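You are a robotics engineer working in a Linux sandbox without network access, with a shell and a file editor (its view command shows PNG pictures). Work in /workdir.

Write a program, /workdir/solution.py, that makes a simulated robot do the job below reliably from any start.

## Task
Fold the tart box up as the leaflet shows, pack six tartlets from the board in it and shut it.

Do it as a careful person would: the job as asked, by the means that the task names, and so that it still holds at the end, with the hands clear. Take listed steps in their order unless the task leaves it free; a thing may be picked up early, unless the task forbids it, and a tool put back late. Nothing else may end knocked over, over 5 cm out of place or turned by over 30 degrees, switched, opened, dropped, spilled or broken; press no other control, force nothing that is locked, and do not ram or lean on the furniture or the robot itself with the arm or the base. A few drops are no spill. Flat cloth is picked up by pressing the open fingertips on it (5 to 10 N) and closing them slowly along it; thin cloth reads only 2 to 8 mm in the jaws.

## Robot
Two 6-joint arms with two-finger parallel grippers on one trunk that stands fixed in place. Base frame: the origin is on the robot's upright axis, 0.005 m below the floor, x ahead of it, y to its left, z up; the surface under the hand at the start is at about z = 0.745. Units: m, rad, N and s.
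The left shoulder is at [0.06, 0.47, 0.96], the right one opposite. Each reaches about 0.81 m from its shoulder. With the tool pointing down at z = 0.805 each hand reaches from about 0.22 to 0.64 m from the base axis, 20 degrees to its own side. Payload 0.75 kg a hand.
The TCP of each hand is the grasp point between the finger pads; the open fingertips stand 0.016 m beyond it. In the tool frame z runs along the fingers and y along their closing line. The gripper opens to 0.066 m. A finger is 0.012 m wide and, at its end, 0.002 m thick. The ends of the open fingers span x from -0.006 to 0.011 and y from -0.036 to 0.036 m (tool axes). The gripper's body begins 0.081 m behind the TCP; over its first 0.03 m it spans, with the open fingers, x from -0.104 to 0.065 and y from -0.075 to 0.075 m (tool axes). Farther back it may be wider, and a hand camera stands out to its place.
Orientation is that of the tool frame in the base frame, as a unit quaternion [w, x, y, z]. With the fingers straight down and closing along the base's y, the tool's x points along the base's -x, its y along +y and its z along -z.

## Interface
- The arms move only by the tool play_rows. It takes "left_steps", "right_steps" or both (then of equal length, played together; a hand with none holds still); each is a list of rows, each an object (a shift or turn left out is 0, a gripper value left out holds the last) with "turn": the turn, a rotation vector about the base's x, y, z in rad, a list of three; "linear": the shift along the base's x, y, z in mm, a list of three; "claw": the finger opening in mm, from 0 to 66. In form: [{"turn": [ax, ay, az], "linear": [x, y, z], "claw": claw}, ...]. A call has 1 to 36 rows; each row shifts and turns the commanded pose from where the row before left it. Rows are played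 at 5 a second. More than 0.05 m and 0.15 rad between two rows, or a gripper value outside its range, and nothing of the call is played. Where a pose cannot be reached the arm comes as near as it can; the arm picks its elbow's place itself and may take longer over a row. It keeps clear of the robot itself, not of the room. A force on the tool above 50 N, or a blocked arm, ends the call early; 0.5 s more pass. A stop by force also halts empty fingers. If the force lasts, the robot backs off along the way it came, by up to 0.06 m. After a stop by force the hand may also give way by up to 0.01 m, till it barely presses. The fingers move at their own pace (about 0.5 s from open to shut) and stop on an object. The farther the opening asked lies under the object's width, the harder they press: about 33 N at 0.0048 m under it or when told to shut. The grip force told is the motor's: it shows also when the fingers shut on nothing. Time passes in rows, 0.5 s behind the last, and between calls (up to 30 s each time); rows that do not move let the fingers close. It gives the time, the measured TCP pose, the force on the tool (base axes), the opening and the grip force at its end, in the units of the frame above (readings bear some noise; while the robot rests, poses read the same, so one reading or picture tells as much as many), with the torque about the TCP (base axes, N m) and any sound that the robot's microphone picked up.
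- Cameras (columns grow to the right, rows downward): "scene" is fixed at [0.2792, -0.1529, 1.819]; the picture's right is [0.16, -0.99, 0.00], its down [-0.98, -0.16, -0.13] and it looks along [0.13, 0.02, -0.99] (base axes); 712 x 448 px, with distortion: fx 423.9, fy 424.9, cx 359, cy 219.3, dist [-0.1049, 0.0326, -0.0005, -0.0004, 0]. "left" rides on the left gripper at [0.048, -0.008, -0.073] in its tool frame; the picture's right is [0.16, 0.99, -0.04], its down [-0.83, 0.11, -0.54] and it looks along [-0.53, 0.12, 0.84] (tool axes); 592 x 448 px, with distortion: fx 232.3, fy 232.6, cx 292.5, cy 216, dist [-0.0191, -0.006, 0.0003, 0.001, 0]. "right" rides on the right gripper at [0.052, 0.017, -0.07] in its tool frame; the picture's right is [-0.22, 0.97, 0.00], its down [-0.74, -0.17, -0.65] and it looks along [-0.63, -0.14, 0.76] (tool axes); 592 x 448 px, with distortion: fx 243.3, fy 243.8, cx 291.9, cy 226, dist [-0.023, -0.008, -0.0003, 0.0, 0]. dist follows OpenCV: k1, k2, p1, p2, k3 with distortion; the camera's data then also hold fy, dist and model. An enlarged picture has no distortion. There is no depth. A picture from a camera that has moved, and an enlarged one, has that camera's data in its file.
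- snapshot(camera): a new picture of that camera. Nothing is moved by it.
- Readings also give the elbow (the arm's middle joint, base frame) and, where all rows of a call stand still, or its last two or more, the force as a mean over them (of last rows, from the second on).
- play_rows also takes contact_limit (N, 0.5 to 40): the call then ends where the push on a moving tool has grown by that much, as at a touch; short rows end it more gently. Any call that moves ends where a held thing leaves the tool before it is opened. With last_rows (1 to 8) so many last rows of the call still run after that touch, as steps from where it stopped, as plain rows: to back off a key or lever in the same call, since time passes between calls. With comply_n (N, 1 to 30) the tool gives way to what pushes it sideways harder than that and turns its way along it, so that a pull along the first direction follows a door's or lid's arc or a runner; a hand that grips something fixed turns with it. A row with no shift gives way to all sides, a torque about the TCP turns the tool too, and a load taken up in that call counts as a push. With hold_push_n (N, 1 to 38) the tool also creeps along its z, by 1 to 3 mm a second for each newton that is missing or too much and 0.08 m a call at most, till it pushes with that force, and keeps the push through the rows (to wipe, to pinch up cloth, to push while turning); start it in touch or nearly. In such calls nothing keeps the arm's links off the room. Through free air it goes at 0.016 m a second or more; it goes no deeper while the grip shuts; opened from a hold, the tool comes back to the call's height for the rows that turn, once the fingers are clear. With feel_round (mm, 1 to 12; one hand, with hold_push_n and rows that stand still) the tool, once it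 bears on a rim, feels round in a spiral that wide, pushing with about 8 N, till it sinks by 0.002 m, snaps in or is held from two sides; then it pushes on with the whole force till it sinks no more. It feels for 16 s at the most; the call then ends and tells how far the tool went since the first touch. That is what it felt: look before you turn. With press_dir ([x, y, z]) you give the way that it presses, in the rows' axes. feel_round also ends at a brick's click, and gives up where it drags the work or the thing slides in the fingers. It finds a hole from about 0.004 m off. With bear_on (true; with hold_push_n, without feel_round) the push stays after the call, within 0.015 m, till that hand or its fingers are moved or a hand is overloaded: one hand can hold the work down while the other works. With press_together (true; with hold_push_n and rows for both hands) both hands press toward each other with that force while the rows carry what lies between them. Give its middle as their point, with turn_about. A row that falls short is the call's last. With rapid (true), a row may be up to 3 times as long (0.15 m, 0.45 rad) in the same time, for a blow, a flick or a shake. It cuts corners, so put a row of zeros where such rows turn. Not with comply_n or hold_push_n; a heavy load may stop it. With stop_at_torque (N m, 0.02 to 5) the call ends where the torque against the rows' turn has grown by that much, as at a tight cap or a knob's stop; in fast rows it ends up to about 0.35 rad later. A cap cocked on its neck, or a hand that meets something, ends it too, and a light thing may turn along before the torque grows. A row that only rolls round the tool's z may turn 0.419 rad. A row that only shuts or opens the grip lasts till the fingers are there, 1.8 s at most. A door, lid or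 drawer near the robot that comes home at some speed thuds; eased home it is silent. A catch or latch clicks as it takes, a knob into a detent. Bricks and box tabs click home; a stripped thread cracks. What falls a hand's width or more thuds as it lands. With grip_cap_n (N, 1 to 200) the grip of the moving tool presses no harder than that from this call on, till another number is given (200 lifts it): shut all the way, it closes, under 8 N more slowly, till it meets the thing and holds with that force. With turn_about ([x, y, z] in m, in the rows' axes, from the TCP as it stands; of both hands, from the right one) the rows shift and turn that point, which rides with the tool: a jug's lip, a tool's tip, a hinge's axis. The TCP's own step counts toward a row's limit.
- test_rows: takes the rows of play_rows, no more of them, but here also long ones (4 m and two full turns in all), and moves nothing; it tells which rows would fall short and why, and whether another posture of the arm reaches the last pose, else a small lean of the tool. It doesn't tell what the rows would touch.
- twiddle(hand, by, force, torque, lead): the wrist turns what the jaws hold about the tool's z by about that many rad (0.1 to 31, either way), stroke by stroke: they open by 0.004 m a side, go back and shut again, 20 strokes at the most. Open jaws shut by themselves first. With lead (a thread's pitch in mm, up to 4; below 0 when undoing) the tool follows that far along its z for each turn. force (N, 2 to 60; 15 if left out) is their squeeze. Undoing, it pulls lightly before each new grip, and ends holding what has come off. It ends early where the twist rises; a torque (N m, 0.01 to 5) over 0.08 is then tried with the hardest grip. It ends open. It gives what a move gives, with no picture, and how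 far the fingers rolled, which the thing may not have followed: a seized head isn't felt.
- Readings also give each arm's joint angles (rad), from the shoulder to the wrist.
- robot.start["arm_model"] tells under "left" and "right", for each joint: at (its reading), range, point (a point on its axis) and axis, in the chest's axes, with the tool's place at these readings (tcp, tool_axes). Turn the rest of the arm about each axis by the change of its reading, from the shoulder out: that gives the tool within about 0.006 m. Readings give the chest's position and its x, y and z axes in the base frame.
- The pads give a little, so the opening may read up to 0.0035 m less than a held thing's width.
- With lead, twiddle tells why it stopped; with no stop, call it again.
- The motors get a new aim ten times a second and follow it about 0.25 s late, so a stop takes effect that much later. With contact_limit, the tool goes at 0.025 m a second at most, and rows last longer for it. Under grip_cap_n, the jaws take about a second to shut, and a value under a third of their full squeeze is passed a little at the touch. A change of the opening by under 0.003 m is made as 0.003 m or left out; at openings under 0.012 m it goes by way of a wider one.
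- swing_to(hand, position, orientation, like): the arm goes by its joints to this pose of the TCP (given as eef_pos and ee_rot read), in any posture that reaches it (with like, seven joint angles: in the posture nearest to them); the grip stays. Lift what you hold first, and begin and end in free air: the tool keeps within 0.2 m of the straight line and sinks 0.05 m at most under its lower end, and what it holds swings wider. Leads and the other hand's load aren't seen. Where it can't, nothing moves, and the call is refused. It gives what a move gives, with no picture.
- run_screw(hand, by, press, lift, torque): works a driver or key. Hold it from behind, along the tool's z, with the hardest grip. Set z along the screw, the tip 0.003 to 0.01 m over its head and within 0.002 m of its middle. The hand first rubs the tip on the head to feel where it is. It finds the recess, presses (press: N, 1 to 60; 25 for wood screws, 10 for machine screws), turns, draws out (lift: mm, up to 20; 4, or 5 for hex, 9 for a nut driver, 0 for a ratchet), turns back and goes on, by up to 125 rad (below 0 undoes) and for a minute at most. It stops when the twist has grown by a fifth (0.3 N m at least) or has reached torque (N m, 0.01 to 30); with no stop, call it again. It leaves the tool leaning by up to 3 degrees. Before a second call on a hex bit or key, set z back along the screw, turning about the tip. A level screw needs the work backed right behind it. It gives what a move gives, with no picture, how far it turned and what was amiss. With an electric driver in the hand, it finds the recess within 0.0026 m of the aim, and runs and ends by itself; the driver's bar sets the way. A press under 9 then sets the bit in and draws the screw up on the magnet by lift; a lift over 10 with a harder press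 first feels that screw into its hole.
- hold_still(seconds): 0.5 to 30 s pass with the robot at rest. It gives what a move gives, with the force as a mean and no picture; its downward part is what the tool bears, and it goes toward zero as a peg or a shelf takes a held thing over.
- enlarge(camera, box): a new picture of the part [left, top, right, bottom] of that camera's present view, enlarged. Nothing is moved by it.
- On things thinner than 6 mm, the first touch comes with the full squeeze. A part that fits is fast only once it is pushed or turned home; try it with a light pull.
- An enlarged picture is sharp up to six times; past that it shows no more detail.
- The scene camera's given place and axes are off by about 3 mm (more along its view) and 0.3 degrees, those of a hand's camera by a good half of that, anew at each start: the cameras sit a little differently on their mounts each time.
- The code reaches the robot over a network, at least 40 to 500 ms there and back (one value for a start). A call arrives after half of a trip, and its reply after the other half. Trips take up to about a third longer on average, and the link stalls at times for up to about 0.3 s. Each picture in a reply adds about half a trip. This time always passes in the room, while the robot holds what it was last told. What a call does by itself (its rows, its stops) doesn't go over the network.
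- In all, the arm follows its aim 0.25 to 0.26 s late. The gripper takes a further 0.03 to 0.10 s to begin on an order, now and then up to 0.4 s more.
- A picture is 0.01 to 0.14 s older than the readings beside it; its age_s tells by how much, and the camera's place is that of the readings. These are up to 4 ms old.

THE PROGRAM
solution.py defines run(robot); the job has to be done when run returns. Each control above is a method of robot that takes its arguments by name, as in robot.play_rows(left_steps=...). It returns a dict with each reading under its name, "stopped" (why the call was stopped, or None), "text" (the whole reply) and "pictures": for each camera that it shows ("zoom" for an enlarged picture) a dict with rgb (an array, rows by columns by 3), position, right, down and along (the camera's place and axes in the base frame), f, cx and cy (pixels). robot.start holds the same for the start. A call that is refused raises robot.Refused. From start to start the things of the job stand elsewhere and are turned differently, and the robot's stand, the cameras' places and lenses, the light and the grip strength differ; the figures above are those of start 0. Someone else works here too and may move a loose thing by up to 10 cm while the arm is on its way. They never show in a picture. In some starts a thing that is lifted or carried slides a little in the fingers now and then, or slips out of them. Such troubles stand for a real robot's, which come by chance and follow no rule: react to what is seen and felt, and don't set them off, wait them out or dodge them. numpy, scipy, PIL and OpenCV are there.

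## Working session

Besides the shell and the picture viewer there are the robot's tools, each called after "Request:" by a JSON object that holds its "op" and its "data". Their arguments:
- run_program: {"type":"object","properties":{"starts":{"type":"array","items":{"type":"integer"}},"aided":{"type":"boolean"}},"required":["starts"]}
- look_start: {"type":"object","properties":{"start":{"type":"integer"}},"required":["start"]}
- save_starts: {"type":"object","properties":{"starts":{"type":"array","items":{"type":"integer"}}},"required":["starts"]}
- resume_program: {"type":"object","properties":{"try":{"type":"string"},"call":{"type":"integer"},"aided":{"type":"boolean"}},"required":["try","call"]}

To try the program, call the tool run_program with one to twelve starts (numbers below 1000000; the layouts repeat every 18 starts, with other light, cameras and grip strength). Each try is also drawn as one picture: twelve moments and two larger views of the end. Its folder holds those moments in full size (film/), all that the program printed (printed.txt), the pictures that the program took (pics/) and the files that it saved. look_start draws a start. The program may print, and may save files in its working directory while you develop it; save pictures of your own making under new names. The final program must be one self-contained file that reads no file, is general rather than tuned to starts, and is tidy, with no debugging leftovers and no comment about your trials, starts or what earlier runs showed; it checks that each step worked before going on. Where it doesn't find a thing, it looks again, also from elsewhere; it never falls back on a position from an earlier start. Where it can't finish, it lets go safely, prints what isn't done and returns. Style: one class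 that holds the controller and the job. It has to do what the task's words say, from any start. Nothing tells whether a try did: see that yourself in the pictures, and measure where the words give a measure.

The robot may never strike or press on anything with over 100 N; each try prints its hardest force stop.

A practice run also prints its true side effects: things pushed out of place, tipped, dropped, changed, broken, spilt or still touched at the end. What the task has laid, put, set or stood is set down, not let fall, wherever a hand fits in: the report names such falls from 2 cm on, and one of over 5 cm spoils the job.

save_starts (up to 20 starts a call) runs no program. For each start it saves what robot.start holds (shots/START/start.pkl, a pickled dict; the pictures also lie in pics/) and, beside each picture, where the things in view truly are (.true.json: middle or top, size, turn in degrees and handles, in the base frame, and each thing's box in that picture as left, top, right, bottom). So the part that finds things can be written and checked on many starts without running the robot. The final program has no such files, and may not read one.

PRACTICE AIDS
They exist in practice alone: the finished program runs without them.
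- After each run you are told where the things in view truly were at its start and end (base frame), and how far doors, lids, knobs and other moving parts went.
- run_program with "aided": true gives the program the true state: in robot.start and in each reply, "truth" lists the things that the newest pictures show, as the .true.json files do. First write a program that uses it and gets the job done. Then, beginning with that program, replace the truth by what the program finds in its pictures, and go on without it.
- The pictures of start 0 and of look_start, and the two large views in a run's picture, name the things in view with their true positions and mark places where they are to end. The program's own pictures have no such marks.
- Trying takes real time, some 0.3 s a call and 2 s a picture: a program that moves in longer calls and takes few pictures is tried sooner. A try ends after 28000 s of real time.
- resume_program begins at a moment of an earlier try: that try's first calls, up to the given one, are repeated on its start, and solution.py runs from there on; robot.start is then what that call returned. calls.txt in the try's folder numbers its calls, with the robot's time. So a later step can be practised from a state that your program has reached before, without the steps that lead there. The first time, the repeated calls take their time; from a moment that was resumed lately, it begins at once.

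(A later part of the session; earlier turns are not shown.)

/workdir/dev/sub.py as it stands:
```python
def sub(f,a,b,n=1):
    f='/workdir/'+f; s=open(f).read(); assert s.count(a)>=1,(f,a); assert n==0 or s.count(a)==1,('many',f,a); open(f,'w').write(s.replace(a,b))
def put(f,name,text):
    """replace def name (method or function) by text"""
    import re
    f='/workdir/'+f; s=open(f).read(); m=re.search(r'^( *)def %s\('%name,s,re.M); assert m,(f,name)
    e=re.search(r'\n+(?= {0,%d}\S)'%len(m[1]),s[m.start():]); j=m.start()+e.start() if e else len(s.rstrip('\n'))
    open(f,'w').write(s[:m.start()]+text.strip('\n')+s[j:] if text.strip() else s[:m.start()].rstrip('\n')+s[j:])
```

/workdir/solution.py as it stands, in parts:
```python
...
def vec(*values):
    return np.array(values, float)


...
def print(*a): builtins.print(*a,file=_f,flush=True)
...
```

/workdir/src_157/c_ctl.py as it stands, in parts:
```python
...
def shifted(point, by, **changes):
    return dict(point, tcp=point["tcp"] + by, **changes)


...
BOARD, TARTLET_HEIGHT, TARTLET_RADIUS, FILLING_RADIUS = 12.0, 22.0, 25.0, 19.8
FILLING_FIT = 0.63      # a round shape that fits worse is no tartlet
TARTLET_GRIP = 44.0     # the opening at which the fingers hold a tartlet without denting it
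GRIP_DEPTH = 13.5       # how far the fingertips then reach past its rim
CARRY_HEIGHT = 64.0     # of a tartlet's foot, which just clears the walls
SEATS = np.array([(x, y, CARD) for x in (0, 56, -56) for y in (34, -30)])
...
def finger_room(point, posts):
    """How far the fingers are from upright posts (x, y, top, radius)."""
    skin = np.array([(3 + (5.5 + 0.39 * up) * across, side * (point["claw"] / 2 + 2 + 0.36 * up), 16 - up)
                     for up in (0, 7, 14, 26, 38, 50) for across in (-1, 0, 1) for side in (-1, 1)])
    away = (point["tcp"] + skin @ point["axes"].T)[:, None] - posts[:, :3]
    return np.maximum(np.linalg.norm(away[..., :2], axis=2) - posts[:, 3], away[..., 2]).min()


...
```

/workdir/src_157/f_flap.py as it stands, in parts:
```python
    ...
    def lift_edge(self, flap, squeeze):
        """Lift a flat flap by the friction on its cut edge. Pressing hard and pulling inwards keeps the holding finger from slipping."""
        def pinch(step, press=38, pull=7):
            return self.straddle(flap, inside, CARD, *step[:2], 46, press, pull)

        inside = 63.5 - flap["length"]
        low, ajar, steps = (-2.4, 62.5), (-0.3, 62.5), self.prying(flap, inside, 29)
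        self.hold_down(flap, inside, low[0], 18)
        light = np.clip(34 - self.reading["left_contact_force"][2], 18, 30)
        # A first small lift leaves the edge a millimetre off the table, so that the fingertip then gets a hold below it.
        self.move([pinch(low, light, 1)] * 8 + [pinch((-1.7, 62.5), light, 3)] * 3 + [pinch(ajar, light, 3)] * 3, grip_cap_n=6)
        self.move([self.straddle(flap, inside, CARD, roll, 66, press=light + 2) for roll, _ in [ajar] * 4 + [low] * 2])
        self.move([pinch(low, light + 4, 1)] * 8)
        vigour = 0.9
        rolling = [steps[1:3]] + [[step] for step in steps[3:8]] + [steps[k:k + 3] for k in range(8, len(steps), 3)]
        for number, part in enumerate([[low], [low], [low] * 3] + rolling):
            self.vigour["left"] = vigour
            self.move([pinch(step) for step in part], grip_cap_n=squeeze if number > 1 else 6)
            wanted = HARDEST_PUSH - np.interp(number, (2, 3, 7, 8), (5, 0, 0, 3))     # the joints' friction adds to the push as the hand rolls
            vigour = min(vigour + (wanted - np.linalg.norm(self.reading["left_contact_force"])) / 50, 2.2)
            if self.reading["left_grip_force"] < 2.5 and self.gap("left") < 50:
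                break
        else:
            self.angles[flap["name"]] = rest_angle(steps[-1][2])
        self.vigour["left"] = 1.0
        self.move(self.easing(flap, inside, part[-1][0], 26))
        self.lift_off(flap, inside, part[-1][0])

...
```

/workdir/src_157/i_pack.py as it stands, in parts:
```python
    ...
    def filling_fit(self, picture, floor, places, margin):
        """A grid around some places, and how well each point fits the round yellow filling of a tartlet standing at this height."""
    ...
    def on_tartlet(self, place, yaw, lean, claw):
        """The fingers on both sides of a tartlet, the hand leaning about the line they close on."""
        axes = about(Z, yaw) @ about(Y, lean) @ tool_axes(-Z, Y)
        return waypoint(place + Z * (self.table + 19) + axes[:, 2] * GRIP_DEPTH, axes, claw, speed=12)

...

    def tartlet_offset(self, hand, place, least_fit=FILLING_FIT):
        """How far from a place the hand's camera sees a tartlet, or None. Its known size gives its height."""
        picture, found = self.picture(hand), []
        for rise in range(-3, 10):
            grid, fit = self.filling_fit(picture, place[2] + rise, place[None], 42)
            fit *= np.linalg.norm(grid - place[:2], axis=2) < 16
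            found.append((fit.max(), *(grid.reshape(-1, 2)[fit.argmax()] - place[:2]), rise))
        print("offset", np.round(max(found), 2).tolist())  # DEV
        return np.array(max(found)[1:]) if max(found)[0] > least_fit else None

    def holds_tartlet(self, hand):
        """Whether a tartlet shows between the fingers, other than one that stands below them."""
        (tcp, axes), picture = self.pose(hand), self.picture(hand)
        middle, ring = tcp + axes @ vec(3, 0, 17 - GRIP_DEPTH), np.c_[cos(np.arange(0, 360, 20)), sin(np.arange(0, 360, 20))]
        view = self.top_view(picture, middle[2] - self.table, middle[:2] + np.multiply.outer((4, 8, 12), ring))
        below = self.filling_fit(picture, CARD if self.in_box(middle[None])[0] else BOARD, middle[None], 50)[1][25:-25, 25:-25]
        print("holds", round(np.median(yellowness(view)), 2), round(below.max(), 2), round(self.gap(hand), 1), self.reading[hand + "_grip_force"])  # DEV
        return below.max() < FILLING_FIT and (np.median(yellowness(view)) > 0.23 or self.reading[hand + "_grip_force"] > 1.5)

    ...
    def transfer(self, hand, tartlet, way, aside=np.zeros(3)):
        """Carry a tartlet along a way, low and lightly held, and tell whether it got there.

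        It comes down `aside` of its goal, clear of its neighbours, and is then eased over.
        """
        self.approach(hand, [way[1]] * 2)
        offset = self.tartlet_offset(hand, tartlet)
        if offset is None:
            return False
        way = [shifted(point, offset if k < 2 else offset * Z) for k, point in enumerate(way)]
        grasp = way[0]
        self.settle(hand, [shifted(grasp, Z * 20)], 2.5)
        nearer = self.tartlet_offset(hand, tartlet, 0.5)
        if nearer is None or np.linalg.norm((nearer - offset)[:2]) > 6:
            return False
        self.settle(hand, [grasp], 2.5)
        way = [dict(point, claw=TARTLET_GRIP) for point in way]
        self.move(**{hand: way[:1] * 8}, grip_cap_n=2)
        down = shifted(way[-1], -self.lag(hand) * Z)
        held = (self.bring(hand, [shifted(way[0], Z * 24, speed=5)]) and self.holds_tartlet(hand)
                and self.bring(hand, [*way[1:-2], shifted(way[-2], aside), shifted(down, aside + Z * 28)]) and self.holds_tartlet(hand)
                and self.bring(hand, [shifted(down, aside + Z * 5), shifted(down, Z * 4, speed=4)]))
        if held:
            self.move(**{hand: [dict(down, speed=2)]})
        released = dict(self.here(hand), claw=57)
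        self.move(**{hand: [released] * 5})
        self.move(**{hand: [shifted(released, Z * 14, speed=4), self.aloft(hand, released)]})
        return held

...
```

```bash
cd /workdir && for D in 13.5 5 10.5; do echo -n "$D: "; awk -v D=$D '/^offset/{r=$NF} /^holds/{h=h sprintf("%d,%d,%s ",$2*100,$3*100,$5)} /^RES/{ if($2==D){ printf "%s[%s%d] ",($3==1?"+":"-"),h,r}; h=""} END{print ""}' runs/158_start312/out.txt; done; grep -n -A32 'def map_table' src/*.py | cut -d- -f3- | cut -c1-170
```

```text
13.5: -[20,62,0.0 -2] -[38,42,0.3 20,74,0.1 -2] -[43,36,0.2 39,36,0.3 20,64,0.0 -2] +[40,30,0.9 39,30,0.8 -2] -[9] +[40,38,0.3 40,38,0.7 -2] -[23,56,0.1 -2] +[40,26,0.2 40,27,0.8 -2] +[39,30,0.9 40,33,0.4 -2] +[39,31,0.9 39,33,0.4 -2] -[1] -[33,80,0.1 1] 
5: +[31,36,0.7 31,36,0.8 -2] +[38,27,0.0 38,28,0.3 -2] +[39,33,1.1 36,36,0.6 -2] +[38,31,0.5 38,32,1.1 -2] +[42,34,0.5 41,31,0.1 -2] -[22,68,0.1 -1] +[42,35,0.5 25,62,0.0 -2] -[20,80,0.1 0] -[3] -[22,70,0.0 -2] -[20,78,0.0 0] -[20,79,0.2 1] 
10.5: +[46,31,0.3 43,45,1.1 -2] +[42,28,1.0 43,40,0.1 -2] +[41,28,0.5 39,27,0.4 -2] +[40,28,1.1 39,31,0.8 -2] +[41,32,0.0 43,33,0.1 -2] +[42,39,0.7 42,38,0.9 -3] -[-2] +[40,28,1.0 39,30,0.4 -2] -[4] -[20,74,0.0 0] -[20,76,0.0 0] -[20,75,0.2 0] 
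src/e_plan.py:4:    def map_table(self, picture):
        """Note the table's top, the board, and what else stands about."""
        def cleaned(mask):
            mask = cv2.morphologyEx(mask.astype(np.uint8), cv2.MORPH_OPEN, np.ones((3, 3)))
            return cv2.morphologyEx(mask, cv2.MORPH_CLOSE, np.ones((9, 9)))

        def filled(cells):
            return cv2.fillConvexPoly(np.zeros(GRID.shape[:2], np.uint8), cv2.convexHull(np.round(cells).astype(np.int32)), 1)

        def largest(mask):
            outlines = cv2.findContours(cleaned(mask), cv2.RETR_EXTERNAL, cv2.CHAIN_APPROX_SIMPLE)[0]
            if not outlines:
                raise Trouble("the table or the board is not to be seen")
            return filled(max(outlines, key=cv2.contourArea))

        view, (table, white) = self.top_view(picture), self.table_and_card(picture)
        own = filled((np.r_[self.box_outline(), self.shadow(self.box_outline())][:, :2] - GRID[0, 0])[:, ::-1] / CELL)
        card = np.percentile(view[own > 0], 75, axis=0)
        brown = view[..., 0] / card[0] > 1.33 * view[..., 2] / card[2] + 0.02
        self.support = largest(table | own)
        self.board = largest(np.where(own, self.board, self.support & brown & ~table & ~white))
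        tall = cleaned(white & self.support & (1 - cv2.dilate(own | self.board, np.ones((5, 5)))))
        self.heights = np.minimum(tall * 6 + 1.9 * depth_in(tall), 270) + self.board * BOARD

    def room(self, places):
        """How far some places are from the things on the table."""
        return on_grid(depth_in(self.heights == 0) - depth_in(self.heights > 0), places)

    def clearance(self, boxes):
        """How far the box, as it is now, would be from other things at each of these places."""
        outline = place_points(panel_frames(self.angles), RIM_PANEL, RIM_POINT)[:, :2].astype(np.float32)
        corners = cv2.convexHull(outline)[:, 0]
        points = [a + (b - a) * part for a, b in zip(corners, np.roll(corners, 1, 0)) for part in np.arange(0, 1, 25 / np.linalg.norm(b - a))]
```

```bash
cd /workdir && cat > /tmp/e.py <<'E'
exec(open('dev/sub.py').read())
sub('src/c_ctl.py','''GRIP_DEPTH = 13.5       # how far the fingertips then reach past its rim
''','')
sub('src/i_pack.py','''"""The fingers on both sides of a tartlet, the hand leaning about the line they close on."""''','''"""The fingertips on both sides of a tartlet, well under its rim, the hand leaning about the line they close on."""''')
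sub('src/i_pack.py','(self.table + 19) + axes[:, 2] * GRIP_DEPTH','(self.table + 15.5) + axes[:, 2] * 10.5')
sub('src/i_pack.py','''        middle, ring = tcp + axes @ vec(3, 0, 17 - GRIP_DEPTH), np''','''        middle, ring = tcp + axes @ vec(3, 0, 5.5) + Z * 3, np''')
put('src/i_pack.py','tartlet_offset','''
    def tartlet_offset(self, hand, place, least_fit=FILLING_FIT):
        """How far from a place the hand's camera sees a tartlet, or None. Its known size gives its height."""
        picture, found = self.picture(hand), []
        for rise in np.arange(-3 - place[2] * (place[2] == BOARD), 10):
            grid, fit = self.filling_fit(picture, place[2] + rise, place[None], 42)
            fit *= np.linalg.norm(grid - place[:2], axis=2) < 16
            found.append((fit.max(), *(grid.reshape(-1, 2)[fit.argmax()] - place[:2]), max(rise, -3) if rise > -9 else -BOARD))
        print("offset", np.round(max(found), 2).tolist())  # DEV
        return np.array(max(found)[1:]) if max(found)[0] > least_fit else None
''')
sub('src/i_pack.py','''        way = [shifted(point, offset if k < 2 else offset * Z) for k, point in enumerate(way)]
''','''        # A small error of height is the arm's own and holds for the whole way.
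        error = offset * Z * (offset[2] > -BOARD)
        way = [shifted(way[0], offset), shifted(way[1], offset * (1, 1, 0) + error)] + [shifted(point, error) for point in way[2:]]
''')
sub('src/c_ctl.py','''    """How far the fingers are from upright posts (x, y, top, radius)."""
    skin = np.array([(3 + (5.5 + 0.39 * up) * across, side * (point["claw"] / 2 + 2 + 0.36 * up), 16 - up)
                     for up in (0, 7, 14, 26, 38, 50) for across in (-1, 0, 1) for side in (-1, 1)])
''','''    """How far the fingers, open or on a tartlet, are from upright posts (x, y, top, radius)."""
    skin = np.array([(3 + (5.5 + 0.39 * up) * across, side * (half + 2 + 0.36 * up), 16 - up) for up in (0, 7, 14, 26, 38, 50)
                     for across in (-1, 0, 1) for side in (-1, 1) for half in (point["claw"] / 2, TARTLET_GRIP / 2)])
''')
sub('src/f_flap.py','(5, 0, 0, 3))','(5, 0, 0, 5))')
sub('src/f_flap.py','HARDEST_PUSH - np.interp(number, (2, 3, 7, 8), (5, 0, 0, 5))','HARDEST_PUSH - (0 if 2 < number < 8 else 5)')
E
python3 /tmp/e.py; ./mkfinal.sh; cp solution.py final_v2.py; grep -n "DEV\|mark(\|print(" solution.py; cat src/b_vis.py | head -5 >/dev/null; sed -n 1,255p src/d_see.py | grep -n '#' | cut -c1-150; python3 - <<'E'
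import ast,builtins,re
src=open('/workdir/solution.py').read(); t=ast.parse(src)
defs=[n.name for n in ast.walk(t) if isinstance(n,ast.FunctionDef)]+[x.id for n in t.body if isinstance(n,ast.Assign) for tg in n.targets for x in ast.walk(tg) if isinstance(x,ast.Name)]
print('unused',[d for d in set(defs) if len(re.findall(r'\b'+d+r'\b',src))<2])
bound={n.id for n in ast.walk(t) if isinstance(n,ast.Name) and not isinstance(n.ctx,ast.Load)}|{a.arg for a in ast.walk(t) if isinstance(a,ast.arg)}|set(defs)|set(dir(builtins))
print('unbound',{n.id for n in ast.walk(t) if isinstance(n,ast.Name)}-bound)
st={n.attr for n in ast.walk(t) if isinstance(n,ast.Attribute) and isinstance(n.ctx,ast.Store)}
print('attrs',{n.attr for n in ast.walk(t) if isinstance(n,ast.Attribute) and getattr(n.value,'id','')=='self'}-st-set(defs), max(map(len,src.split('\n'))))
E
```

```text
  1798  12359 100640 solution.py
677:                    print(f"The {hand} hand is held up: {trouble}")
941:                print(f"Trouble folding the {unfolded[0]}: {trouble}")
1778:                print(f"Trouble {what}: {trouble}")
1792:                print("Not done:", ", ".join(what for what, _ in steps[number:]))
1794:        print("The box is folded, packed and shut.")
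2:    # ---- Seeing
99:            print("blank", self.box, round(self.table, 1), good, bad)  # DEV
144:        print(hand, errors.round(2), good, bad)  # DEV
191:            print("search", best["good"], best["bad"])  # DEV
194:        self.counts = best["good"], best["bad"]  # DEV
214:        print("edge", "".join(w[0] for w in name.split()), angles[fit.argmax()], round(fit.max(), 3))  # DEV
215:        fit *= fit > np.where(angles < 60, least_fit, 0.05)     # from above, a flat flap's crease looks like a faint upright edge
232:            print("fit", angles, good, bad)  # DEV
unused ['__init__']
unbound {'cv2', 'np', 'Rotation', 'Trouble', 'trouble', 're', 'TartBoxJob'}
attrs set() 161
```

Request:
{"op": "run_program", "data": {"starts": [400,401,402,403,404,405,406,407,408,409,410,411]}}

```text
start 400: the program ran to its end; ended at 1408 s after 568 calls; force stops 0; side effects: none; picture: runs/159_start400/film.png
truly, at the start (base frame, m): tart box middle [0.302, 0.248, 0.744], turned 10.0 degrees; tartlet middle [0.395, -0.201, 0.765], turned 38.0 degrees; tart box inside top [0.302, 0.25, 0.745], turned 10.0 degrees; tartlet middle [0.413, -0.115, 0.765], turned 165.0 degrees; tartlet middle [0.329, -0.15, 0.765], turned 87.0 degrees; tartlet middle [0.358, 0.02, 0.765], turned -49.0 degrees; tartlet middle [0.442, -0.004, 0.765], turned 171.0 degrees; tartlet middle [0.354, -0.091, 0.765], turned 77.0 degrees; board middle [0.384, -0.094, 0.748], turned -12.0 degrees; tart box front wall middle [0.322, 0.14, 0.744], turned to -0.0 degrees (shut 90.0, open 0.0); tart box right front ear middle [0.44, 0.159, 0.744], turned to -0.0 degrees (shut 90.0, open 0.0); tart box right side middle [0.42, 0.27, 0.744], turned to 0.0 degrees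 (shut 90.0, open 0.0); tart box wall top middle [0.327, 0.113, 0.744], turned to -0.0 degrees (shut 90.0, open 0.0); tart box inner wall middle [0.331, 0.087, 0.744], turned to 0.0 degrees (shut 90.0, open 0.0); tart box back wall middle [0.282, 0.357, 0.744], turned to -0.0 degrees (shut 90.0, open 0.0); tart box right back ear middle [0.4, 0.378, 0.744], turned to 0.0 degrees (shut 90.0, open 0.0)
truly, at the end (base frame, m): tart box middle [0.395, 0.133, 0.744], turned -5.0 degrees; tartlet middle [0.4, 0.17, 0.756], turned 25.0 degrees; tart box inside top [0.395, 0.135, 0.745], turned -5.0 degrees; tartlet middle [0.391, 0.106, 0.756], turned 106.0 degrees; tartlet middle [0.455, 0.165, 0.756], turned 136.0 degrees; tartlet middle [0.445, 0.101, 0.756], turned -153.0 degrees; tartlet middle [0.344, 0.181, 0.756], turned -19.0 degrees; tartlet middle [0.332, 0.114, 0.756], turned 95.0 degrees
truly, parts that move: tart box front wall turns from 90 (shut) to 0 (open) degrees: -0 at the start, -1.6 to 90.2 on the way, 89.4 at the end; tart box right front ear turns from 90 (shut) to 0 (open) degrees: -0 at the start, -1.1 to 141.9 on the way, 89.6 at the end; tart box right side turns from 90 (shut) to 0 (open) degrees: 0 at the start, 0 to 117.8 on the way, 89.7 at the end; tart box wall top turns from 90 (shut) to 0 (open) degrees: -0 at the start, -0.1 to 97.2 on the way, 94.1 at the end; tart box inner wall turns from 90 (shut) to 0 (open) degrees: 0 at the start, 0 to 109.3 on the way, 85 at the end; tart box back wall turns from 90 (shut) to 0 (open) degrees: -0 at the start, -1.8 to 90.5 on the way, 90.5 at the end; tart box right back ear turns from 90 (shut) to 0 (open) degrees: 0 at the start, -1.2 to 90 on the way, 90 at the end; tart box lid flap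 turns from 90 (shut) to 0 (open) degrees: 0 at the start, 0 to 126.5 on the way, 86.5 at the end
The box is folded, packed and shut.

start 401: the program ran to its end; ended at 1260 s after 550 calls; force stops 0; side effects: none; picture: runs/159_start401/film.png
truly, at the start (base frame, m): tart box middle [0.286, 0.109, 0.734], turned -36.0 degrees; tartlet middle [0.385, -0.242, 0.755], turned 152.0 degrees; tart box inside top [0.287, 0.111, 0.736], turned -36.0 degrees; tartlet middle [0.428, -0.147, 0.755], turned -44.0 degrees; tartlet middle [0.32, -0.139, 0.755], turned -173.0 degrees; tartlet middle [0.399, -0.319, 0.755], turned 9.0 degrees; tartlet middle [0.307, -0.242, 0.755], turned 176.0 degrees; tartlet middle [0.319, -0.306, 0.755], turned 71.0 degrees; tart box right front ear middle [0.316, -0.052, 0.734], turned to -0.0 degrees (shut 90.0, open 0.0); tart box right side middle [0.383, 0.039, 0.734], turned to 0.0 degrees (shut 90.0, open 0.0); tart box front wall middle [0.221, 0.02, 0.734], turned to -0.0 degrees (shut 90.0, open 0.0); tart box wall top middle [0.205, -0.001, 0.734], turned to -0.0 degrees (shut 90.0, open 0.0); tart box inner wall middle [0.189, -0.023, 0.734], turned to 0.0 degrees (shut 90.0, open 0.0); tart box right back ear middle [0.447, 0.127, 0.734], turned to 0.0 degrees (shut 90.0, open 0.0); board middle [0.358, -0.232, 0.739], turned -8.0 degrees; box leaflet middle [0.616, -0.035, 0.865], turned -93.0 degrees
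truly, at the end (base frame, m): tart box middle [0.371, -0.014, 0.734], turned -2.0 degrees; tart box inside top [0.371, -0.012, 0.736], turned -2.0 degrees; board middle [0.358, -0.234, 0.739], turned -8.0 degrees
truly, parts that move: tart box right front ear turns from 90 (shut) to 0 (open) degrees: -0 at the start, -1.1 to 151.8 on the way, 89.6 at the end; tart box right side turns from 90 (shut) to 0 (open) degrees: 0 at the start, 0 to 129.1 on the way, 89.7 at the end; tart box front wall turns from 90 (shut) to 0 (open) degrees: -0 at the start, -0 to 90.4 on the way, 89.4 at the end; tart box wall top turns from 90 (shut) to 0 (open) degrees: -0 at the start, -0.1 to 97.5 on the way, 94.4 at the end; tart box inner wall turns from 90 (shut) to 0 (open) degrees: 0 at the start, 0 to 109.9 on the way, 84.7 at the end; tart box right back ear turns from 90 (shut) to 0 (open) degrees: 0 at the start, -1.2 to 90.1 on the way, 90 at the end; tart box left lid wing turns from 90 (shut) to 0 (open) degrees: 0 at the start, 0 to 172 on the way, 93.9 at the end; tart box lid flap turns from 90 (shut) to 0 (open) degrees: 0 at the start, 0 to 127.1 on the way, 85.4 at the end
The box is folded, packed and shut.

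start 402: the program ran to its end; ended at 1347 s after 587 calls; force stops 0; side effects: none; picture: runs/159_start402/film.png
truly, at the start (base frame, m): tart box middle [0.462, 0.301, 0.735], turned -6.0 degrees; tartlet middle [0.402, -0.023, 0.757], turned 88.0 degrees; tart box inside top [0.462, 0.302, 0.737], turned -6.0 degrees; tartlet middle [0.363, -0.078, 0.757], turned 148.0 degrees; tartlet middle [0.385, -0.172, 0.757], turned -105.0 degrees; tartlet middle [0.499, -0.056, 0.757], turned 116.0 degrees; tartlet middle [0.438, -0.12, 0.757], turned 15.0 degrees; tartlet middle [0.33, -0.142, 0.757], turned 54.0 degrees; board middle [0.396, -0.104, 0.74], turned 142.0 degrees; tart box left front ear middle [0.332, 0.201, 0.735], turned to -0.0 degrees (shut 90.0, open 0.0); tart box front wall middle [0.451, 0.191, 0.735], turned to -0.0 degrees (shut 90.0, open 0.0); tart box wall top middle [0.449, 0.164, 0.735], turned to -0.0 degrees (shut 90.0, open 0.0); tart box left side middle [0.342, 0.312, 0.735], turned to 0.0 degrees (shut 90.0, open 0.0); tart box inner wall middle [0.446, 0.138, 0.735], turned to 0.0 degrees (shut 90.0, open 0.0); tart box left back ear middle [0.353, 0.422, 0.735], turned to 0.0 degrees (shut 90.0, open 0.0); tart box right front ear middle [0.57, 0.177, 0.735], turned to -0.0 degrees (shut 90.0, open 0.0)
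truly, at the end (base frame, m): tart box middle [0.361, 0.125, 0.735], turned 9.0 degrees; tartlet middle [0.356, 0.159, 0.748], turned 179.0 degrees; tart box inside top [0.361, 0.127, 0.737], turned 9.0 degrees; tartlet middle [0.41, 0.167, 0.748], turned 116.0 degrees; tartlet middle [0.424, 0.105, 0.748], turned 162.0 degrees; tartlet middle [0.296, 0.149, 0.748], turned -85.0 degrees
truly, parts that move: tart box left front ear turns from 90 (shut) to 0 (open) degrees: -0 at the start, -1.1 to 152.7 on the way, 89.6 at the end; tart box front wall turns from 90 (shut) to 0 (open) degrees: -0 at the start, -0 to 90 on the way, 89.4 at the end; tart box wall top turns from 90 (shut) to 0 (open) degrees: -0 at the start, -0.1 to 94.6 on the way, 82.2 at the end; tart box left side turns from 90 (shut) to 0 (open) degrees: 0 at the start, 0 to 111.5 on the way, 90.1 at the end; tart box inner wall turns from 90 (shut) to 0 (open) degrees: 0 at the start, 0 to 107.9 on the way, 96.8 at the end; tart box left back ear turns from 90 (shut) to 0 (open) degrees: 0 at the start, -1.1 to 90.3 on the way, 90 at the end; tart box right front ear turns from 90 (shut) to 0 (open) degrees: -0 at the start, -1 to 152.7 on the way, 89.9 at the end; tart box left lid wing turns from 90 (shut) to 0 (open) degrees: 0 at the start, 0 to 171 on the way, 92.9 at the end
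The box is folded, packed and shut.

start 403: the program ran to its end; ended at 1382 s after 640 calls; force stops 0; side effects: none; picture: runs/159_start403/film.png
truly, at the start (base frame, m): tart box middle [0.356, 0.135, 0.743], turned 5.0 degrees; tartlet middle [0.381, -0.291, 0.764], turned -103.0 degrees; tart box inside top [0.356, 0.137, 0.744], turned 5.0 degrees; tartlet middle [0.534, -0.231, 0.764], turned -83.0 degrees; tartlet middle [0.431, -0.163, 0.764], turned -135.0 degrees; tartlet middle [0.375, -0.195, 0.764], turned -61.0 degrees; tartlet middle [0.47, -0.267, 0.764], turned 67.0 degrees; tartlet middle [0.526, -0.128, 0.764], turned 96.0 degrees; board middle [0.457, -0.204, 0.747], turned -71.0 degrees; tart box front wall middle [0.365, 0.025, 0.743], turned to -0.0 degrees (shut 90.0, open 0.0); tart box wall top middle [0.367, -0.001, 0.743], turned to -0.0 degrees (shut 90.0, open 0.0); tart box inner wall middle [0.369, -0.028, 0.743], turned to 0.0 degrees (shut 90.0, open 0.0); tart box left front ear middle [0.246, 0.014, 0.743], turned to -0.0 degrees (shut 90.0, open 0.0); tart box left side middle [0.236, 0.126, 0.743], turned to 0.0 degrees (shut 90.0, open 0.0); tart box right front ear middle [0.485, 0.033, 0.743], turned to -0.0 degrees (shut 90.0, open 0.0); tart box right side middle [0.476, 0.145, 0.743], turned to 0.0 degrees (shut 90.0, open 0.0)
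truly, at the end (base frame, m): tart box middle [0.373, -0.015, 0.743], turned 0.0 degrees; tart box inside top [0.373, -0.014, 0.744], turned 0.0 degrees
truly, parts that move: tart box front wall turns from 90 (shut) to 0 (open) degrees: -0 at the start, -1.4 to 91.3 on the way, 89.4 at the end; tart box wall top turns from 90 (shut) to 0 (open) degrees: -0 at the start, -0.2 to 98.9 on the way, 92.6 at the end; tart box inner wall turns from 90 (shut) to 0 (open) degrees: 0 at the start, 0 to 110.4 on the way, 86.5 at the end; tart box left front ear turns from 90 (shut) to 0 (open) degrees: -0 at the start, -7.5 to 151.9 on the way, 89.6 at the end; tart box left side turns from 90 (shut) to 0 (open) degrees: 0 at the start, 0 to 123.4 on the way, 89.4 at the end; tart box right front ear turns from 90 (shut) to 0 (open) degrees: -0 at the start, -6.6 to 143.5 on the way, 89.6 at the end; tart box right side turns from 90 (shut) to 0 (open) degrees: 0 at the start, 0 to 134.3 on the way, 89.5 at the end; tart box lid flap turns from 90 (shut) to 0 (open) degrees: 0 at the start, 0 to 136.6 on the way, 87.3 at the end
The box is folded, packed and shut.

start 404: the program ran to its end; ended at 1170 s after 548 calls; force stops 0; side effects: none; picture: runs/159_start404/film.png
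truly, at the start (base frame, m): tart box middle [0.432, 0.131, 0.743], turned -31.0 degrees; tartlet middle [0.398, -0.192, 0.764], turned -142.0 degrees; tart box inside top [0.433, 0.133, 0.745], turned -31.0 degrees; tartlet middle [0.302, -0.162, 0.764], turned -137.0 degrees; tartlet middle [0.36, -0.121, 0.764], turned 39.0 degrees; tartlet middle [0.413, -0.267, 0.764], turned 39.0 degrees; tartlet middle [0.333, -0.33, 0.764], turned -170.0 degrees; tartlet middle [0.29, -0.223, 0.764], turned -8.0 degrees; board middle [0.354, -0.221, 0.748], turned -161.0 degrees; tart box left front ear middle [0.271, 0.096, 0.743], turned to -0.0 degrees (shut 90.0, open 0.0); tart box wall top middle [0.362, 0.014, 0.743], turned to -0.0 degrees (shut 90.0, open 0.0); tart box front wall middle [0.376, 0.037, 0.743], turned to -0.0 degrees (shut 90.0, open 0.0); tart box inner wall middle [0.348, -0.009, 0.743], turned to 0.0 degrees (shut 90.0, open 0.0); tart box left side middle [0.329, 0.193, 0.743], turned to 0.0 degrees (shut 90.0, open 0.0); tart box right front ear middle [0.478, -0.027, 0.743], turned to -0.0 degrees (shut 90.0, open 0.0); tart box left back ear middle [0.385, 0.287, 0.743], turned to 0.0 degrees (shut 90.0, open 0.0)
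truly, at the end (base frame, m): tart box middle [0.384, 0.011, 0.743], turned -1.0 degrees; tartlet middle [0.387, 0.047, 0.755], turned -37.0 degrees; tartlet middle [0.385, -0.018, 0.755], turned -112.0 degrees; tartlet middle [0.439, 0.045, 0.755], turned -78.0 degrees; tart box left lid wing middle [0.293, 0.016, 0.769], turned to 92.7 degrees (shut 90.0, open 0.0); tart box left side middle [0.288, 0.012, 0.767], turned to 89.5 degrees (shut 90.0, open 0.0); tart box back wall middle [0.386, 0.098, 0.767], turned to 88.4 degrees (shut 90.0, open 0.0); tart box lid middle [0.384, 0.017, 0.787], turned to 93.8 degrees (shut 90.0, open 0.0); board middle [0.353, -0.224, 0.748], turned -161.0 degrees; tart box left front ear middle [0.316, -0.071, 0.767], turned to 89.6 degrees (shut 90.0, open 0.0)
truly, parts that move: tart box left front ear turns from 90 (shut) to 0 (open) degrees: -0 at the start, -1 to 151.9 on the way, 89.6 at the end; tart box wall top turns from 90 (shut) to 0 (open) degrees: -0 at the start, -0.1 to 97.5 on the way, 93.2 at the end; tart box front wall turns from 90 (shut) to 0 (open) degrees: -0 at the start, -1.3 to 90.5 on the way, 89.4 at the end; tart box inner wall turns from 90 (shut) to 0 (open) degrees: 0 at the start, 0 to 109 on the way, 86 at the end; tart box left side turns from 90 (shut) to 0 (open) degrees: 0 at the start, 0 to 111.8 on the way, 89.5 at the end; tart box right front ear turns from 90 (shut) to 0 (open) degrees: -0 at the start, -1.1 to 150.9 on the way, 89.6 at the end; tart box left back ear turns from 90 (shut) to 0 (open) degrees: 0 at the start, -1.1 to 91.1 on the way, 89.9 at the end; tart box right side turns from 90 (shut) to 0 (open) degrees: 0 at the start, 0 to 121.2 on the way, 89.5 at the end
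The box is folded, packed and shut.

start 405: the program ran to its end; ended at 1752 s after 730 calls; force stops 0; side effects: none; picture: runs/159_start405/film.png
truly, at the start (base frame, m): tart box middle [0.326, 0.29, 0.748], turned 47.0 degrees; tartlet middle [0.468, -0.172, 0.77], turned -65.0 degrees; tart box inside top [0.325, 0.291, 0.75], turned 47.0 degrees; tartlet middle [0.392, -0.136, 0.77], turned -102.0 degrees; tartlet middle [0.35, 0.015, 0.77], turned 51.0 degrees; tartlet middle [0.444, 0.023, 0.77], turned 145.0 degrees; tartlet middle [0.36, -0.053, 0.77], turned -118.0 degrees; tartlet middle [0.455, -0.051, 0.77], turned -67.0 degrees; tart box front wall middle [0.407, 0.214, 0.748], turned to -0.0 degrees (shut 90.0, open 0.0); tart box wall top middle [0.427, 0.196, 0.748], turned to -0.0 degrees (shut 90.0, open 0.0); tart box inner wall middle [0.446, 0.178, 0.748], turned to 0.0 degrees (shut 90.0, open 0.0); tart box right front ear middle [0.49, 0.301, 0.748], turned to -0.0 degrees (shut 90.0, open 0.0); board middle [0.42, -0.068, 0.753], turned -177.0 degrees; tart box left front ear middle [0.327, 0.125, 0.748], turned to -0.0 degrees (shut 90.0, open 0.0); tart box right side middle [0.408, 0.378, 0.748], turned to 0.0 degrees (shut 90.0, open 0.0); tart box left side middle [0.245, 0.201, 0.748], turned to 0.0 degrees (shut 90.0, open 0.0)
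truly, at the end (base frame, m): tart box middle [0.382, 0.159, 0.748], turned 0.0 degrees; tartlet middle [0.381, 0.196, 0.761], turned 111.0 degrees; tart box inside top [0.382, 0.161, 0.75], turned 0.0 degrees; tartlet middle [0.384, 0.131, 0.761], turned 160.0 degrees; tartlet middle [0.438, 0.194, 0.761], turned -104.0 degrees; tartlet middle [0.434, 0.131, 0.761], turned -38.0 degrees; tartlet middle [0.325, 0.196, 0.761], turned 138.0 degrees; tartlet middle [0.325, 0.131, 0.761], turned 10.0 degrees
truly, parts that move: tart box front wall turns from 90 (shut) to 0 (open) degrees: -0 at the start, -0.1 to 91.1 on the way, 89.4 at the end; tart box wall top turns from 90 (shut) to 0 (open) degrees: -0 at the start, -0.3 to 93.7 on the way, 88.9 at the end; tart box inner wall turns from 90 (shut) to 0 (open) degrees: 0 at the start, 0 to 108.1 on the way, 90.2 at the end; tart box right front ear turns from 90 (shut) to 0 (open) degrees: -0 at the start, -1.1 to 154.1 on the way, 89.6 at the end; tart box left front ear turns from 90 (shut) to 0 (open) degrees: -0 at the start, -1.1 to 152.7 on the way, 89.6 at the end; tart box right side turns from 90 (shut) to 0 (open) degrees: 0 at the start, 0 to 120.5 on the way, 89.4 at the end; tart box left side turns from 90 (shut) to 0 (open) degrees: 0 at the start, 0 to 114.5 on the way, 89.1 at the end; tart box right lid wing turns from 90 (shut) to 0 (open) degrees: 0 at the start, 0 to 172 on the way, 94.1 at the end
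The box is folded, packed and shut.

start 406: the program ran to its end; ended at 1206 s after 542 calls; force stops 0; side effects: none; picture: runs/159_start406/film.png
truly, at the start (base frame, m): tart box middle [0.417, 0.221, 0.74], turned 24.0 degrees; tartlet middle [0.42, -0.108, 0.761], turned -101.0 degrees; tart box inside top [0.416, 0.222, 0.741], turned 24.0 degrees; tartlet middle [0.366, -0.199, 0.761], turned 80.0 degrees; tartlet middle [0.468, -0.272, 0.761], turned 156.0 degrees; tartlet middle [0.458, -0.169, 0.761], turned -38.0 degrees; tartlet middle [0.405, -0.282, 0.761], turned 84.0 degrees; tartlet middle [0.331, -0.119, 0.761], turned 34.0 degrees; board middle [0.409, -0.19, 0.744], turned -155.0 degrees; tart box left front ear middle [0.353, 0.069, 0.74], turned to -0.0 degrees (shut 90.0, open 0.0); tart box left side middle [0.307, 0.172, 0.74], turned to 0.0 degrees (shut 90.0, open 0.0); tart box front wall middle [0.462, 0.12, 0.74], turned to -0.0 degrees (shut 90.0, open 0.0); tart box wall top middle [0.473, 0.095, 0.74], turned to -0.0 degrees (shut 90.0, open 0.0); tart box inner wall middle [0.483, 0.071, 0.74], turned to 0.0 degrees (shut 90.0, open 0.0); tart box left back ear middle [0.263, 0.273, 0.74], turned to 0.0 degrees (shut 90.0, open 0.0); tart box back wall middle [0.372, 0.322, 0.74], turned to -0.0 degrees (shut 90.0, open 0.0)
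truly, at the end (base frame, m): tart box middle [0.37, 0.054, 0.74], turned 2.0 degrees; tartlet middle [0.371, 0.088, 0.752], turned 94.0 degrees; tart box inside top [0.37, 0.056, 0.741], turned 2.0 degrees; tartlet middle [0.428, 0.093, 0.752], turned -42.0 degrees
truly, parts that move: tart box left front ear turns from 90 (shut) to 0 (open) degrees: -0 at the start, -1.6 to 152.5 on the way, 89.6 at the end; tart box left side turns from 90 (shut) to 0 (open) degrees: 0 at the start, 0 to 123 on the way, 89.4 at the end; tart box front wall turns from 90 (shut) to 0 (open) degrees: -0 at the start, -2 to 91.5 on the way, 89.4 at the end; tart box wall top turns from 90 (shut) to 0 (open) degrees: -0 at the start, -0.2 to 96.1 on the way, 92.9 at the end; tart box inner wall turns from 90 (shut) to 0 (open) degrees: 0 at the start, 0 to 109.5 on the way, 86.3 at the end; tart box left back ear turns from 90 (shut) to 0 (open) degrees: 0 at the start, -1.8 to 90 on the way, 90 at the end; tart box back wall turns from 90 (shut) to 0 (open) degrees: -0 at the start, -1.8 to 90.5 on the way, 90.5 at the end; tart box lid flap turns from 90 (shut) to 0 (open) degrees: 0 at the start, 0 to 139.1 on the way, 87.5 at the end
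The box is folded, packed and shut.

start 407: the program ran to its end; ended at 1370 s after 572 calls; force stops 0; side effects: none; picture: runs/159_start407/film.png
truly, at the start (base frame, m): tart box middle [0.281, 0.37, 0.748], turned 6.0 degrees; tartlet middle [0.422, 0.06, 0.77], turned 175.0 degrees; tart box inside top [0.28, 0.371, 0.75], turned 6.0 degrees; tartlet middle [0.357, 0.061, 0.77], turned -124.0 degrees; tartlet middle [0.434, -0.024, 0.77], turned -164.0 degrees; tartlet middle [0.526, -0.032, 0.77], turned 154.0 degrees; tartlet middle [0.492, 0.055, 0.77], turned -32.0 degrees; tartlet middle [0.365, -0.023, 0.77], turned -73.0 degrees; box leaflet middle [0.6, 0.385, 0.88], turned -87.0 degrees; tart box right front ear middle [0.411, 0.27, 0.748], turned to -0.0 degrees (shut 90.0, open 0.0); tart box right side middle [0.4, 0.382, 0.748], turned to 0.0 degrees (shut 90.0, open 0.0); tart box front wall middle [0.292, 0.26, 0.748], turned to -0.0 degrees (shut 90.0, open 0.0); tart box right back ear middle [0.389, 0.491, 0.748], turned to 0.0 degrees (shut 90.0, open 0.0); tart box wall top middle [0.294, 0.233, 0.748], turned to -0.0 degrees (shut 90.0, open 0.0); board middle [0.432, 0.008, 0.753], turned -88.0 degrees; tart box inner wall middle [0.297, 0.207, 0.748], turned to 0.0 degrees (shut 90.0, open 0.0)
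truly, at the end (base frame, m): tart box middle [0.376, 0.196, 0.748], turned 1.0 degrees; tartlet middle [0.38, 0.231, 0.761], turned 173.0 degrees; tartlet middle [0.433, 0.231, 0.761], turned -76.0 degrees; tartlet middle [0.435, 0.168, 0.761], turned -33.0 degrees; tartlet middle [0.322, 0.23, 0.761], turned 119.0 degrees; tartlet middle [0.321, 0.169, 0.761], turned -162.0 degrees
truly, parts that move: tart box right front ear turns from 90 (shut) to 0 (open) degrees: -0 at the start, -1.1 to 141.2 on the way, 89.6 at the end; tart box right side turns from 90 (shut) to 0 (open) degrees: 0 at the start, 0 to 112.7 on the way, 89.9 at the end; tart box front wall turns from 90 (shut) to 0 (open) degrees: -0 at the start, -1.8 to 90.2 on the way, 89.4 at the end; tart box right back ear turns from 90 (shut) to 0 (open) degrees: 0 at the start, -1.2 to 90 on the way, 90 at the end; tart box wall top turns from 90 (shut) to 0 (open) degrees: -0 at the start, -0 to 97.6 on the way, 81.4 at the end; tart box inner wall turns from 90 (shut) to 0 (open) degrees: 0 at the start, 0 to 110 on the way, 97.6 at the end; tart box lid flap turns from 90 (shut) to 0 (open) degrees: 0 at the start, 0 to 118.4 on the way, 84.9 at the end; tart box lid turns from 90 (shut) to 0 (open) degrees: 0 at the start, -1.5 to 94.8 on the way, 94.8 at the end
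The box is folded, packed and shut.

start 408: the program ran to its end; ended at 1297 s after 565 calls; force stops 0; side effects: none; picture: runs/159_start408/film.png
truly, at the start (base frame, m): tart box middle [0.401, 0.203, 0.748], turned 17.0 degrees; tartlet middle [0.444, -0.282, 0.769], turned -179.0 degrees; tart box inside top [0.4, 0.205, 0.75], turned 17.0 degrees; tartlet middle [0.501, -0.198, 0.769], turned -59.0 degrees; tartlet middle [0.411, -0.204, 0.769], turned -67.0 degrees; tartlet middle [0.58, -0.148, 0.769], turned 57.0 degrees; tartlet middle [0.498, -0.091, 0.769], turned -15.0 degrees; tartlet middle [0.424, -0.143, 0.769], turned 8.0 degrees; tart box left front ear middle [0.319, 0.06, 0.748], turned to -0.0 degrees (shut 90.0, open 0.0); tart box left side middle [0.286, 0.168, 0.748], turned to 0.0 degrees (shut 90.0, open 0.0); tart box front wall middle [0.433, 0.098, 0.748], turned to -0.0 degrees (shut 90.0, open 0.0); tart box wall top middle [0.441, 0.072, 0.748], turned to -0.0 degrees (shut 90.0, open 0.0); tart box inner wall middle [0.449, 0.047, 0.748], turned to 0.0 degrees (shut 90.0, open 0.0); tart box left back ear middle [0.254, 0.272, 0.748], turned to 0.0 degrees (shut 90.0, open 0.0); board middle [0.479, -0.18, 0.753], turned -45.0 degrees; tart box back wall middle [0.368, 0.308, 0.748], turned to -0.0 degrees (shut 90.0, open 0.0)
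truly, at the end (base frame, m): tart box middle [0.371, 0.029, 0.748], turned 6.0 degrees; tartlet middle [0.373, 0.067, 0.76], turned -60.0 degrees; tartlet middle [0.381, -0.001, 0.76], turned 15.0 degrees; tartlet middle [0.423, 0.068, 0.76], turned 52.0 degrees; tartlet middle [0.322, -0.004, 0.76], turned 57.0 degrees
truly, parts that move: tart box left front ear turns from 90 (shut) to 0 (open) degrees: -0 at the start, -1.1 to 151.5 on the way, 89.6 at the end; tart box left side turns from 90 (shut) to 0 (open) degrees: 0 at the start, 0 to 115.6 on the way, 89.6 at the end; tart box front wall turns from 90 (shut) to 0 (open) degrees: -0 at the start, -1.3 to 90.4 on the way, 89.4 at the end; tart box wall top turns from 90 (shut) to 0 (open) degrees: -0 at the start, -0.1 to 97.9 on the way, 93.8 at the end; tart box inner wall turns from 90 (shut) to 0 (open) degrees: 0 at the start, 0 to 109.4 on the way, 85.3 at the end; tart box left back ear turns from 90 (shut) to 0 (open) degrees: 0 at the start, -1.1 to 90.1 on the way, 90 at the end; tart box back wall turns from 90 (shut) to 0 (open) degrees: -0 at the start, -1.8 to 90.5 on the way, 90.5 at the end; tart box lid flap turns from 90 (shut) to 0 (open) degrees: 0 at the start, 0 to 124.1 on the way, 84.8 at the end
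The box is folded, packed and shut.

start 409: the program ran to its end; ended at 1475 s after 651 calls; force stops 0; side effects: none; picture: runs/159_start409/film.png
truly, at the start (base frame, m): tart box middle [0.41, 0.185, 0.734], turned 2.0 degrees; tartlet middle [0.46, -0.077, 0.755], turned -155.0 degrees; tart box inside top [0.41, 0.186, 0.736], turned 2.0 degrees; tartlet middle [0.536, -0.173, 0.755], turned 121.0 degrees; tartlet middle [0.547, -0.06, 0.755], turned 45.0 degrees; tartlet middle [0.446, -0.147, 0.755], turned -62.0 degrees; tartlet middle [0.377, -0.162, 0.755], turned -76.0 degrees; tartlet middle [0.396, -0.04, 0.755], turned -115.0 degrees; tart box left side middle [0.29, 0.18, 0.734], turned to 0.0 degrees (shut 90.0, open 0.0); tart box left front ear middle [0.294, 0.068, 0.734], turned to -0.0 degrees (shut 90.0, open 0.0); tart box front wall middle [0.414, 0.075, 0.734], turned to -0.0 degrees (shut 90.0, open 0.0); board middle [0.462, -0.109, 0.739], turned -98.0 degrees; tart box wall top middle [0.415, 0.048, 0.734], turned to -0.0 degrees (shut 90.0, open 0.0); tart box inner wall middle [0.416, 0.021, 0.734], turned to 0.0 degrees (shut 90.0, open 0.0); tart box left back ear middle [0.286, 0.29, 0.734], turned to 0.0 degrees (shut 90.0, open 0.0); tart box back wall middle [0.406, 0.295, 0.734], turned to -0.0 degrees (shut 90.0, open 0.0)
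truly, at the end (base frame, m): tart box middle [0.379, 0.089, 0.734], turned 4.0 degrees; tartlet middle [0.377, 0.125, 0.746], turned 156.0 degrees; tart box inside top [0.378, 0.091, 0.736], turned 4.0 degrees; tartlet middle [0.433, 0.125, 0.746], turned -17.0 degrees; tartlet middle [0.436, 0.064, 0.746], turned 28.0 degrees; tartlet middle [0.322, 0.118, 0.746], turned -148.0 degrees
truly, parts that move: tart box left side turns from 90 (shut) to 0 (open) degrees: 0 at the start, 0 to 118.6 on the way, 89 at the end; tart box left front ear turns from 90 (shut) to 0 (open) degrees: -0 at the start, -7.7 to 152.9 on the way, 89.6 at the end; tart box front wall turns from 90 (shut) to 0 (open) degrees: -0 at the start, -0 to 90.4 on the way, 89.4 at the end; tart box wall top turns from 90 (shut) to 0 (open) degrees: -0 at the start, -0.2 to 97.7 on the way, 87.9 at the end; tart box inner wall turns from 90 (shut) to 0 (open) degrees: 0 at the start, 0 to 110.4 on the way, 91.2 at the end; tart box left back ear turns from 90 (shut) to 0 (open) degrees: 0 at the start, -7.9 to 90.7 on the way, 90.1 at the end; tart box back wall turns from 90 (shut) to 0 (open) degrees: -0 at the start, -1.8 to 90.5 on the way, 90.5 at the end; tart box lid flap turns from 90 (shut) to 0 (open) degrees: 0 at the start, 0 to 124.2 on the way, 88.2 at the end
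The box is folded, packed and shut.

start 410: the program ran to its end; ended at 1306 s after 549 calls; force stops 0; side effects: none; picture: runs/159_start410/film.png
truly, at the start (base frame, m): tart box middle [0.361, 0.138, 0.742], turned -7.0 degrees; tartlet middle [0.385, -0.16, 0.763], turned 100.0 degrees; tart box inside top [0.361, 0.14, 0.744], turned -7.0 degrees; tartlet middle [0.303, -0.124, 0.763], turned -60.0 degrees; tartlet middle [0.342, -0.322, 0.763], turned -108.0 degrees; tartlet middle [0.36, -0.236, 0.763], turned 51.0 degrees; tartlet middle [0.271, -0.272, 0.763], turned 116.0 degrees; tartlet middle [0.297, -0.195, 0.763], turned 99.0 degrees; tart box inner wall middle [0.34, -0.024, 0.742], turned to 0.0 degrees (shut 90.0, open 0.0); tart box wall top middle [0.344, 0.002, 0.742], turned to -0.0 degrees (shut 90.0, open 0.0); tart box front wall middle [0.347, 0.028, 0.742], turned to -0.0 degrees (shut 90.0, open 0.0); tart box left front ear middle [0.228, 0.042, 0.742], turned to -0.0 degrees (shut 90.0, open 0.0); tart box left side middle [0.242, 0.153, 0.742], turned to 0.0 degrees (shut 90.0, open 0.0); tart box right front ear middle [0.466, 0.011, 0.742], turned to -0.0 degrees (shut 90.0, open 0.0); board middle [0.323, -0.219, 0.747], turned 170.0 degrees; tart box right side middle [0.48, 0.122, 0.742], turned to 0.0 degrees (shut 90.0, open 0.0)
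truly, at the end (base frame, m): tart box middle [0.37, 0.017, 0.742], turned -1.0 degrees; tartlet middle [0.369, 0.049, 0.754], turned 144.0 degrees; tart box inside top [0.371, 0.018, 0.744], turned -1.0 degrees; tartlet middle [0.372, -0.014, 0.754], turned 51.0 degrees; tartlet middle [0.43, 0.049, 0.754], turned 30.0 degrees; board middle [0.323, -0.219, 0.747], turned 170.0 degrees
truly, parts that move: tart box inner wall turns from 90 (shut) to 0 (open) degrees: 0 at the start, 0 to 109.1 on the way, 98.2 at the end; tart box wall top turns from 90 (shut) to 0 (open) degrees: -0 at the start, -0.1 to 98.3 on the way, 80.8 at the end; tart box front wall turns from 90 (shut) to 0 (open) degrees: -0 at the start, -1.4 to 91.1 on the way, 89.5 at the end; tart box left front ear turns from 90 (shut) to 0 (open) degrees: -0 at the start, -1 to 153.2 on the way, 89.6 at the end; tart box left side turns from 90 (shut) to 0 (open) degrees: 0 at the start, 0 to 126.3 on the way, 88.7 at the end; tart box right front ear turns from 90 (shut) to 0 (open) degrees: -0 at the start, -1 to 153.2 on the way, 89.6 at the end; tart box right side turns from 90 (shut) to 0 (open) degrees: 0 at the start, 0 to 113.1 on the way, 89.5 at the end; tart box lid flap turns from 90 (shut) to 0 (open) degrees: 0 at the start, 0 to 123.1 on the way, 86.5 at the end
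The box is folded, packed and shut.

start 411: the program ran to its end; ended at 1294 s after 583 calls; force stops 0; side effects: none; picture: runs/159_start411/film.png
truly, at the start (base frame, m): tart box middle [0.407, 0.137, 0.733], turned -8.0 degrees; tartlet middle [0.531, -0.232, 0.755], turned -52.0 degrees; tart box inside top [0.408, 0.139, 0.735], turned -8.0 degrees; tartlet middle [0.598, -0.152, 0.755], turned 95.0 degrees; tartlet middle [0.498, -0.154, 0.755], turned -68.0 degrees; tartlet middle [0.621, -0.256, 0.755], turned 143.0 degrees; tartlet middle [0.533, -0.092, 0.755], turned 136.0 degrees; tartlet middle [0.664, -0.208, 0.755], turned -11.0 degrees; tart box left front ear middle [0.273, 0.042, 0.733], turned to -0.0 degrees (shut 90.0, open 0.0); tart box left side middle [0.288, 0.154, 0.733], turned to 0.0 degrees (shut 90.0, open 0.0); tart box front wall middle [0.392, 0.028, 0.733], turned to -0.0 degrees (shut 90.0, open 0.0); tart box wall top middle [0.389, 0.001, 0.733], turned to -0.0 degrees (shut 90.0, open 0.0); tart box inner wall middle [0.385, -0.025, 0.733], turned to 0.0 degrees (shut 90.0, open 0.0); board middle [0.584, -0.193, 0.738], turned -130.0 degrees; tart box left back ear middle [0.303, 0.262, 0.733], turned to 0.0 degrees (shut 90.0, open 0.0); tart box right front ear middle [0.511, 0.01, 0.733], turned to -0.0 degrees (shut 90.0, open 0.0)
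truly, at the end (base frame, m): tart box middle [0.365, -0.051, 0.733], turned 1.0 degrees; tart box inside top [0.365, -0.049, 0.735], turned 1.0 degrees
truly, parts that move: tart box left front ear turns from 90 (shut) to 0 (open) degrees: -0 at the start, -1.1 to 150.9 on the way, 89.6 at the end; tart box left side turns from 90 (shut) to 0 (open) degrees: 0 at the start, 0 to 113.4 on the way, 89.3 at the end; tart box front wall turns from 90 (shut) to 0 (open) degrees: -0 at the start, -1.4 to 90.9 on the way, 89.5 at the end; tart box wall top turns from 90 (shut) to 0 (open) degrees: -0 at the start, -0.1 to 97.5 on the way, 81.1 at the end; tart box inner wall turns from 90 (shut) to 0 (open) degrees: 0 at the start, 0 to 108.6 on the way, 97.9 at the end; tart box left back ear turns from 90 (shut) to 0 (open) degrees: 0 at the start, -1.1 to 90.8 on the way, 90.4 at the end; tart box right front ear turns from 90 (shut) to 0 (open) degrees: -0 at the start, -1.2 to 152 on the way, 89.6 at the end; tart box lid flap turns from 90 (shut) to 0 (open) degrees: 0 at the start, 0 to 115.4 on the way, 84.9 at the end
The box is folded, packed and shut.
```

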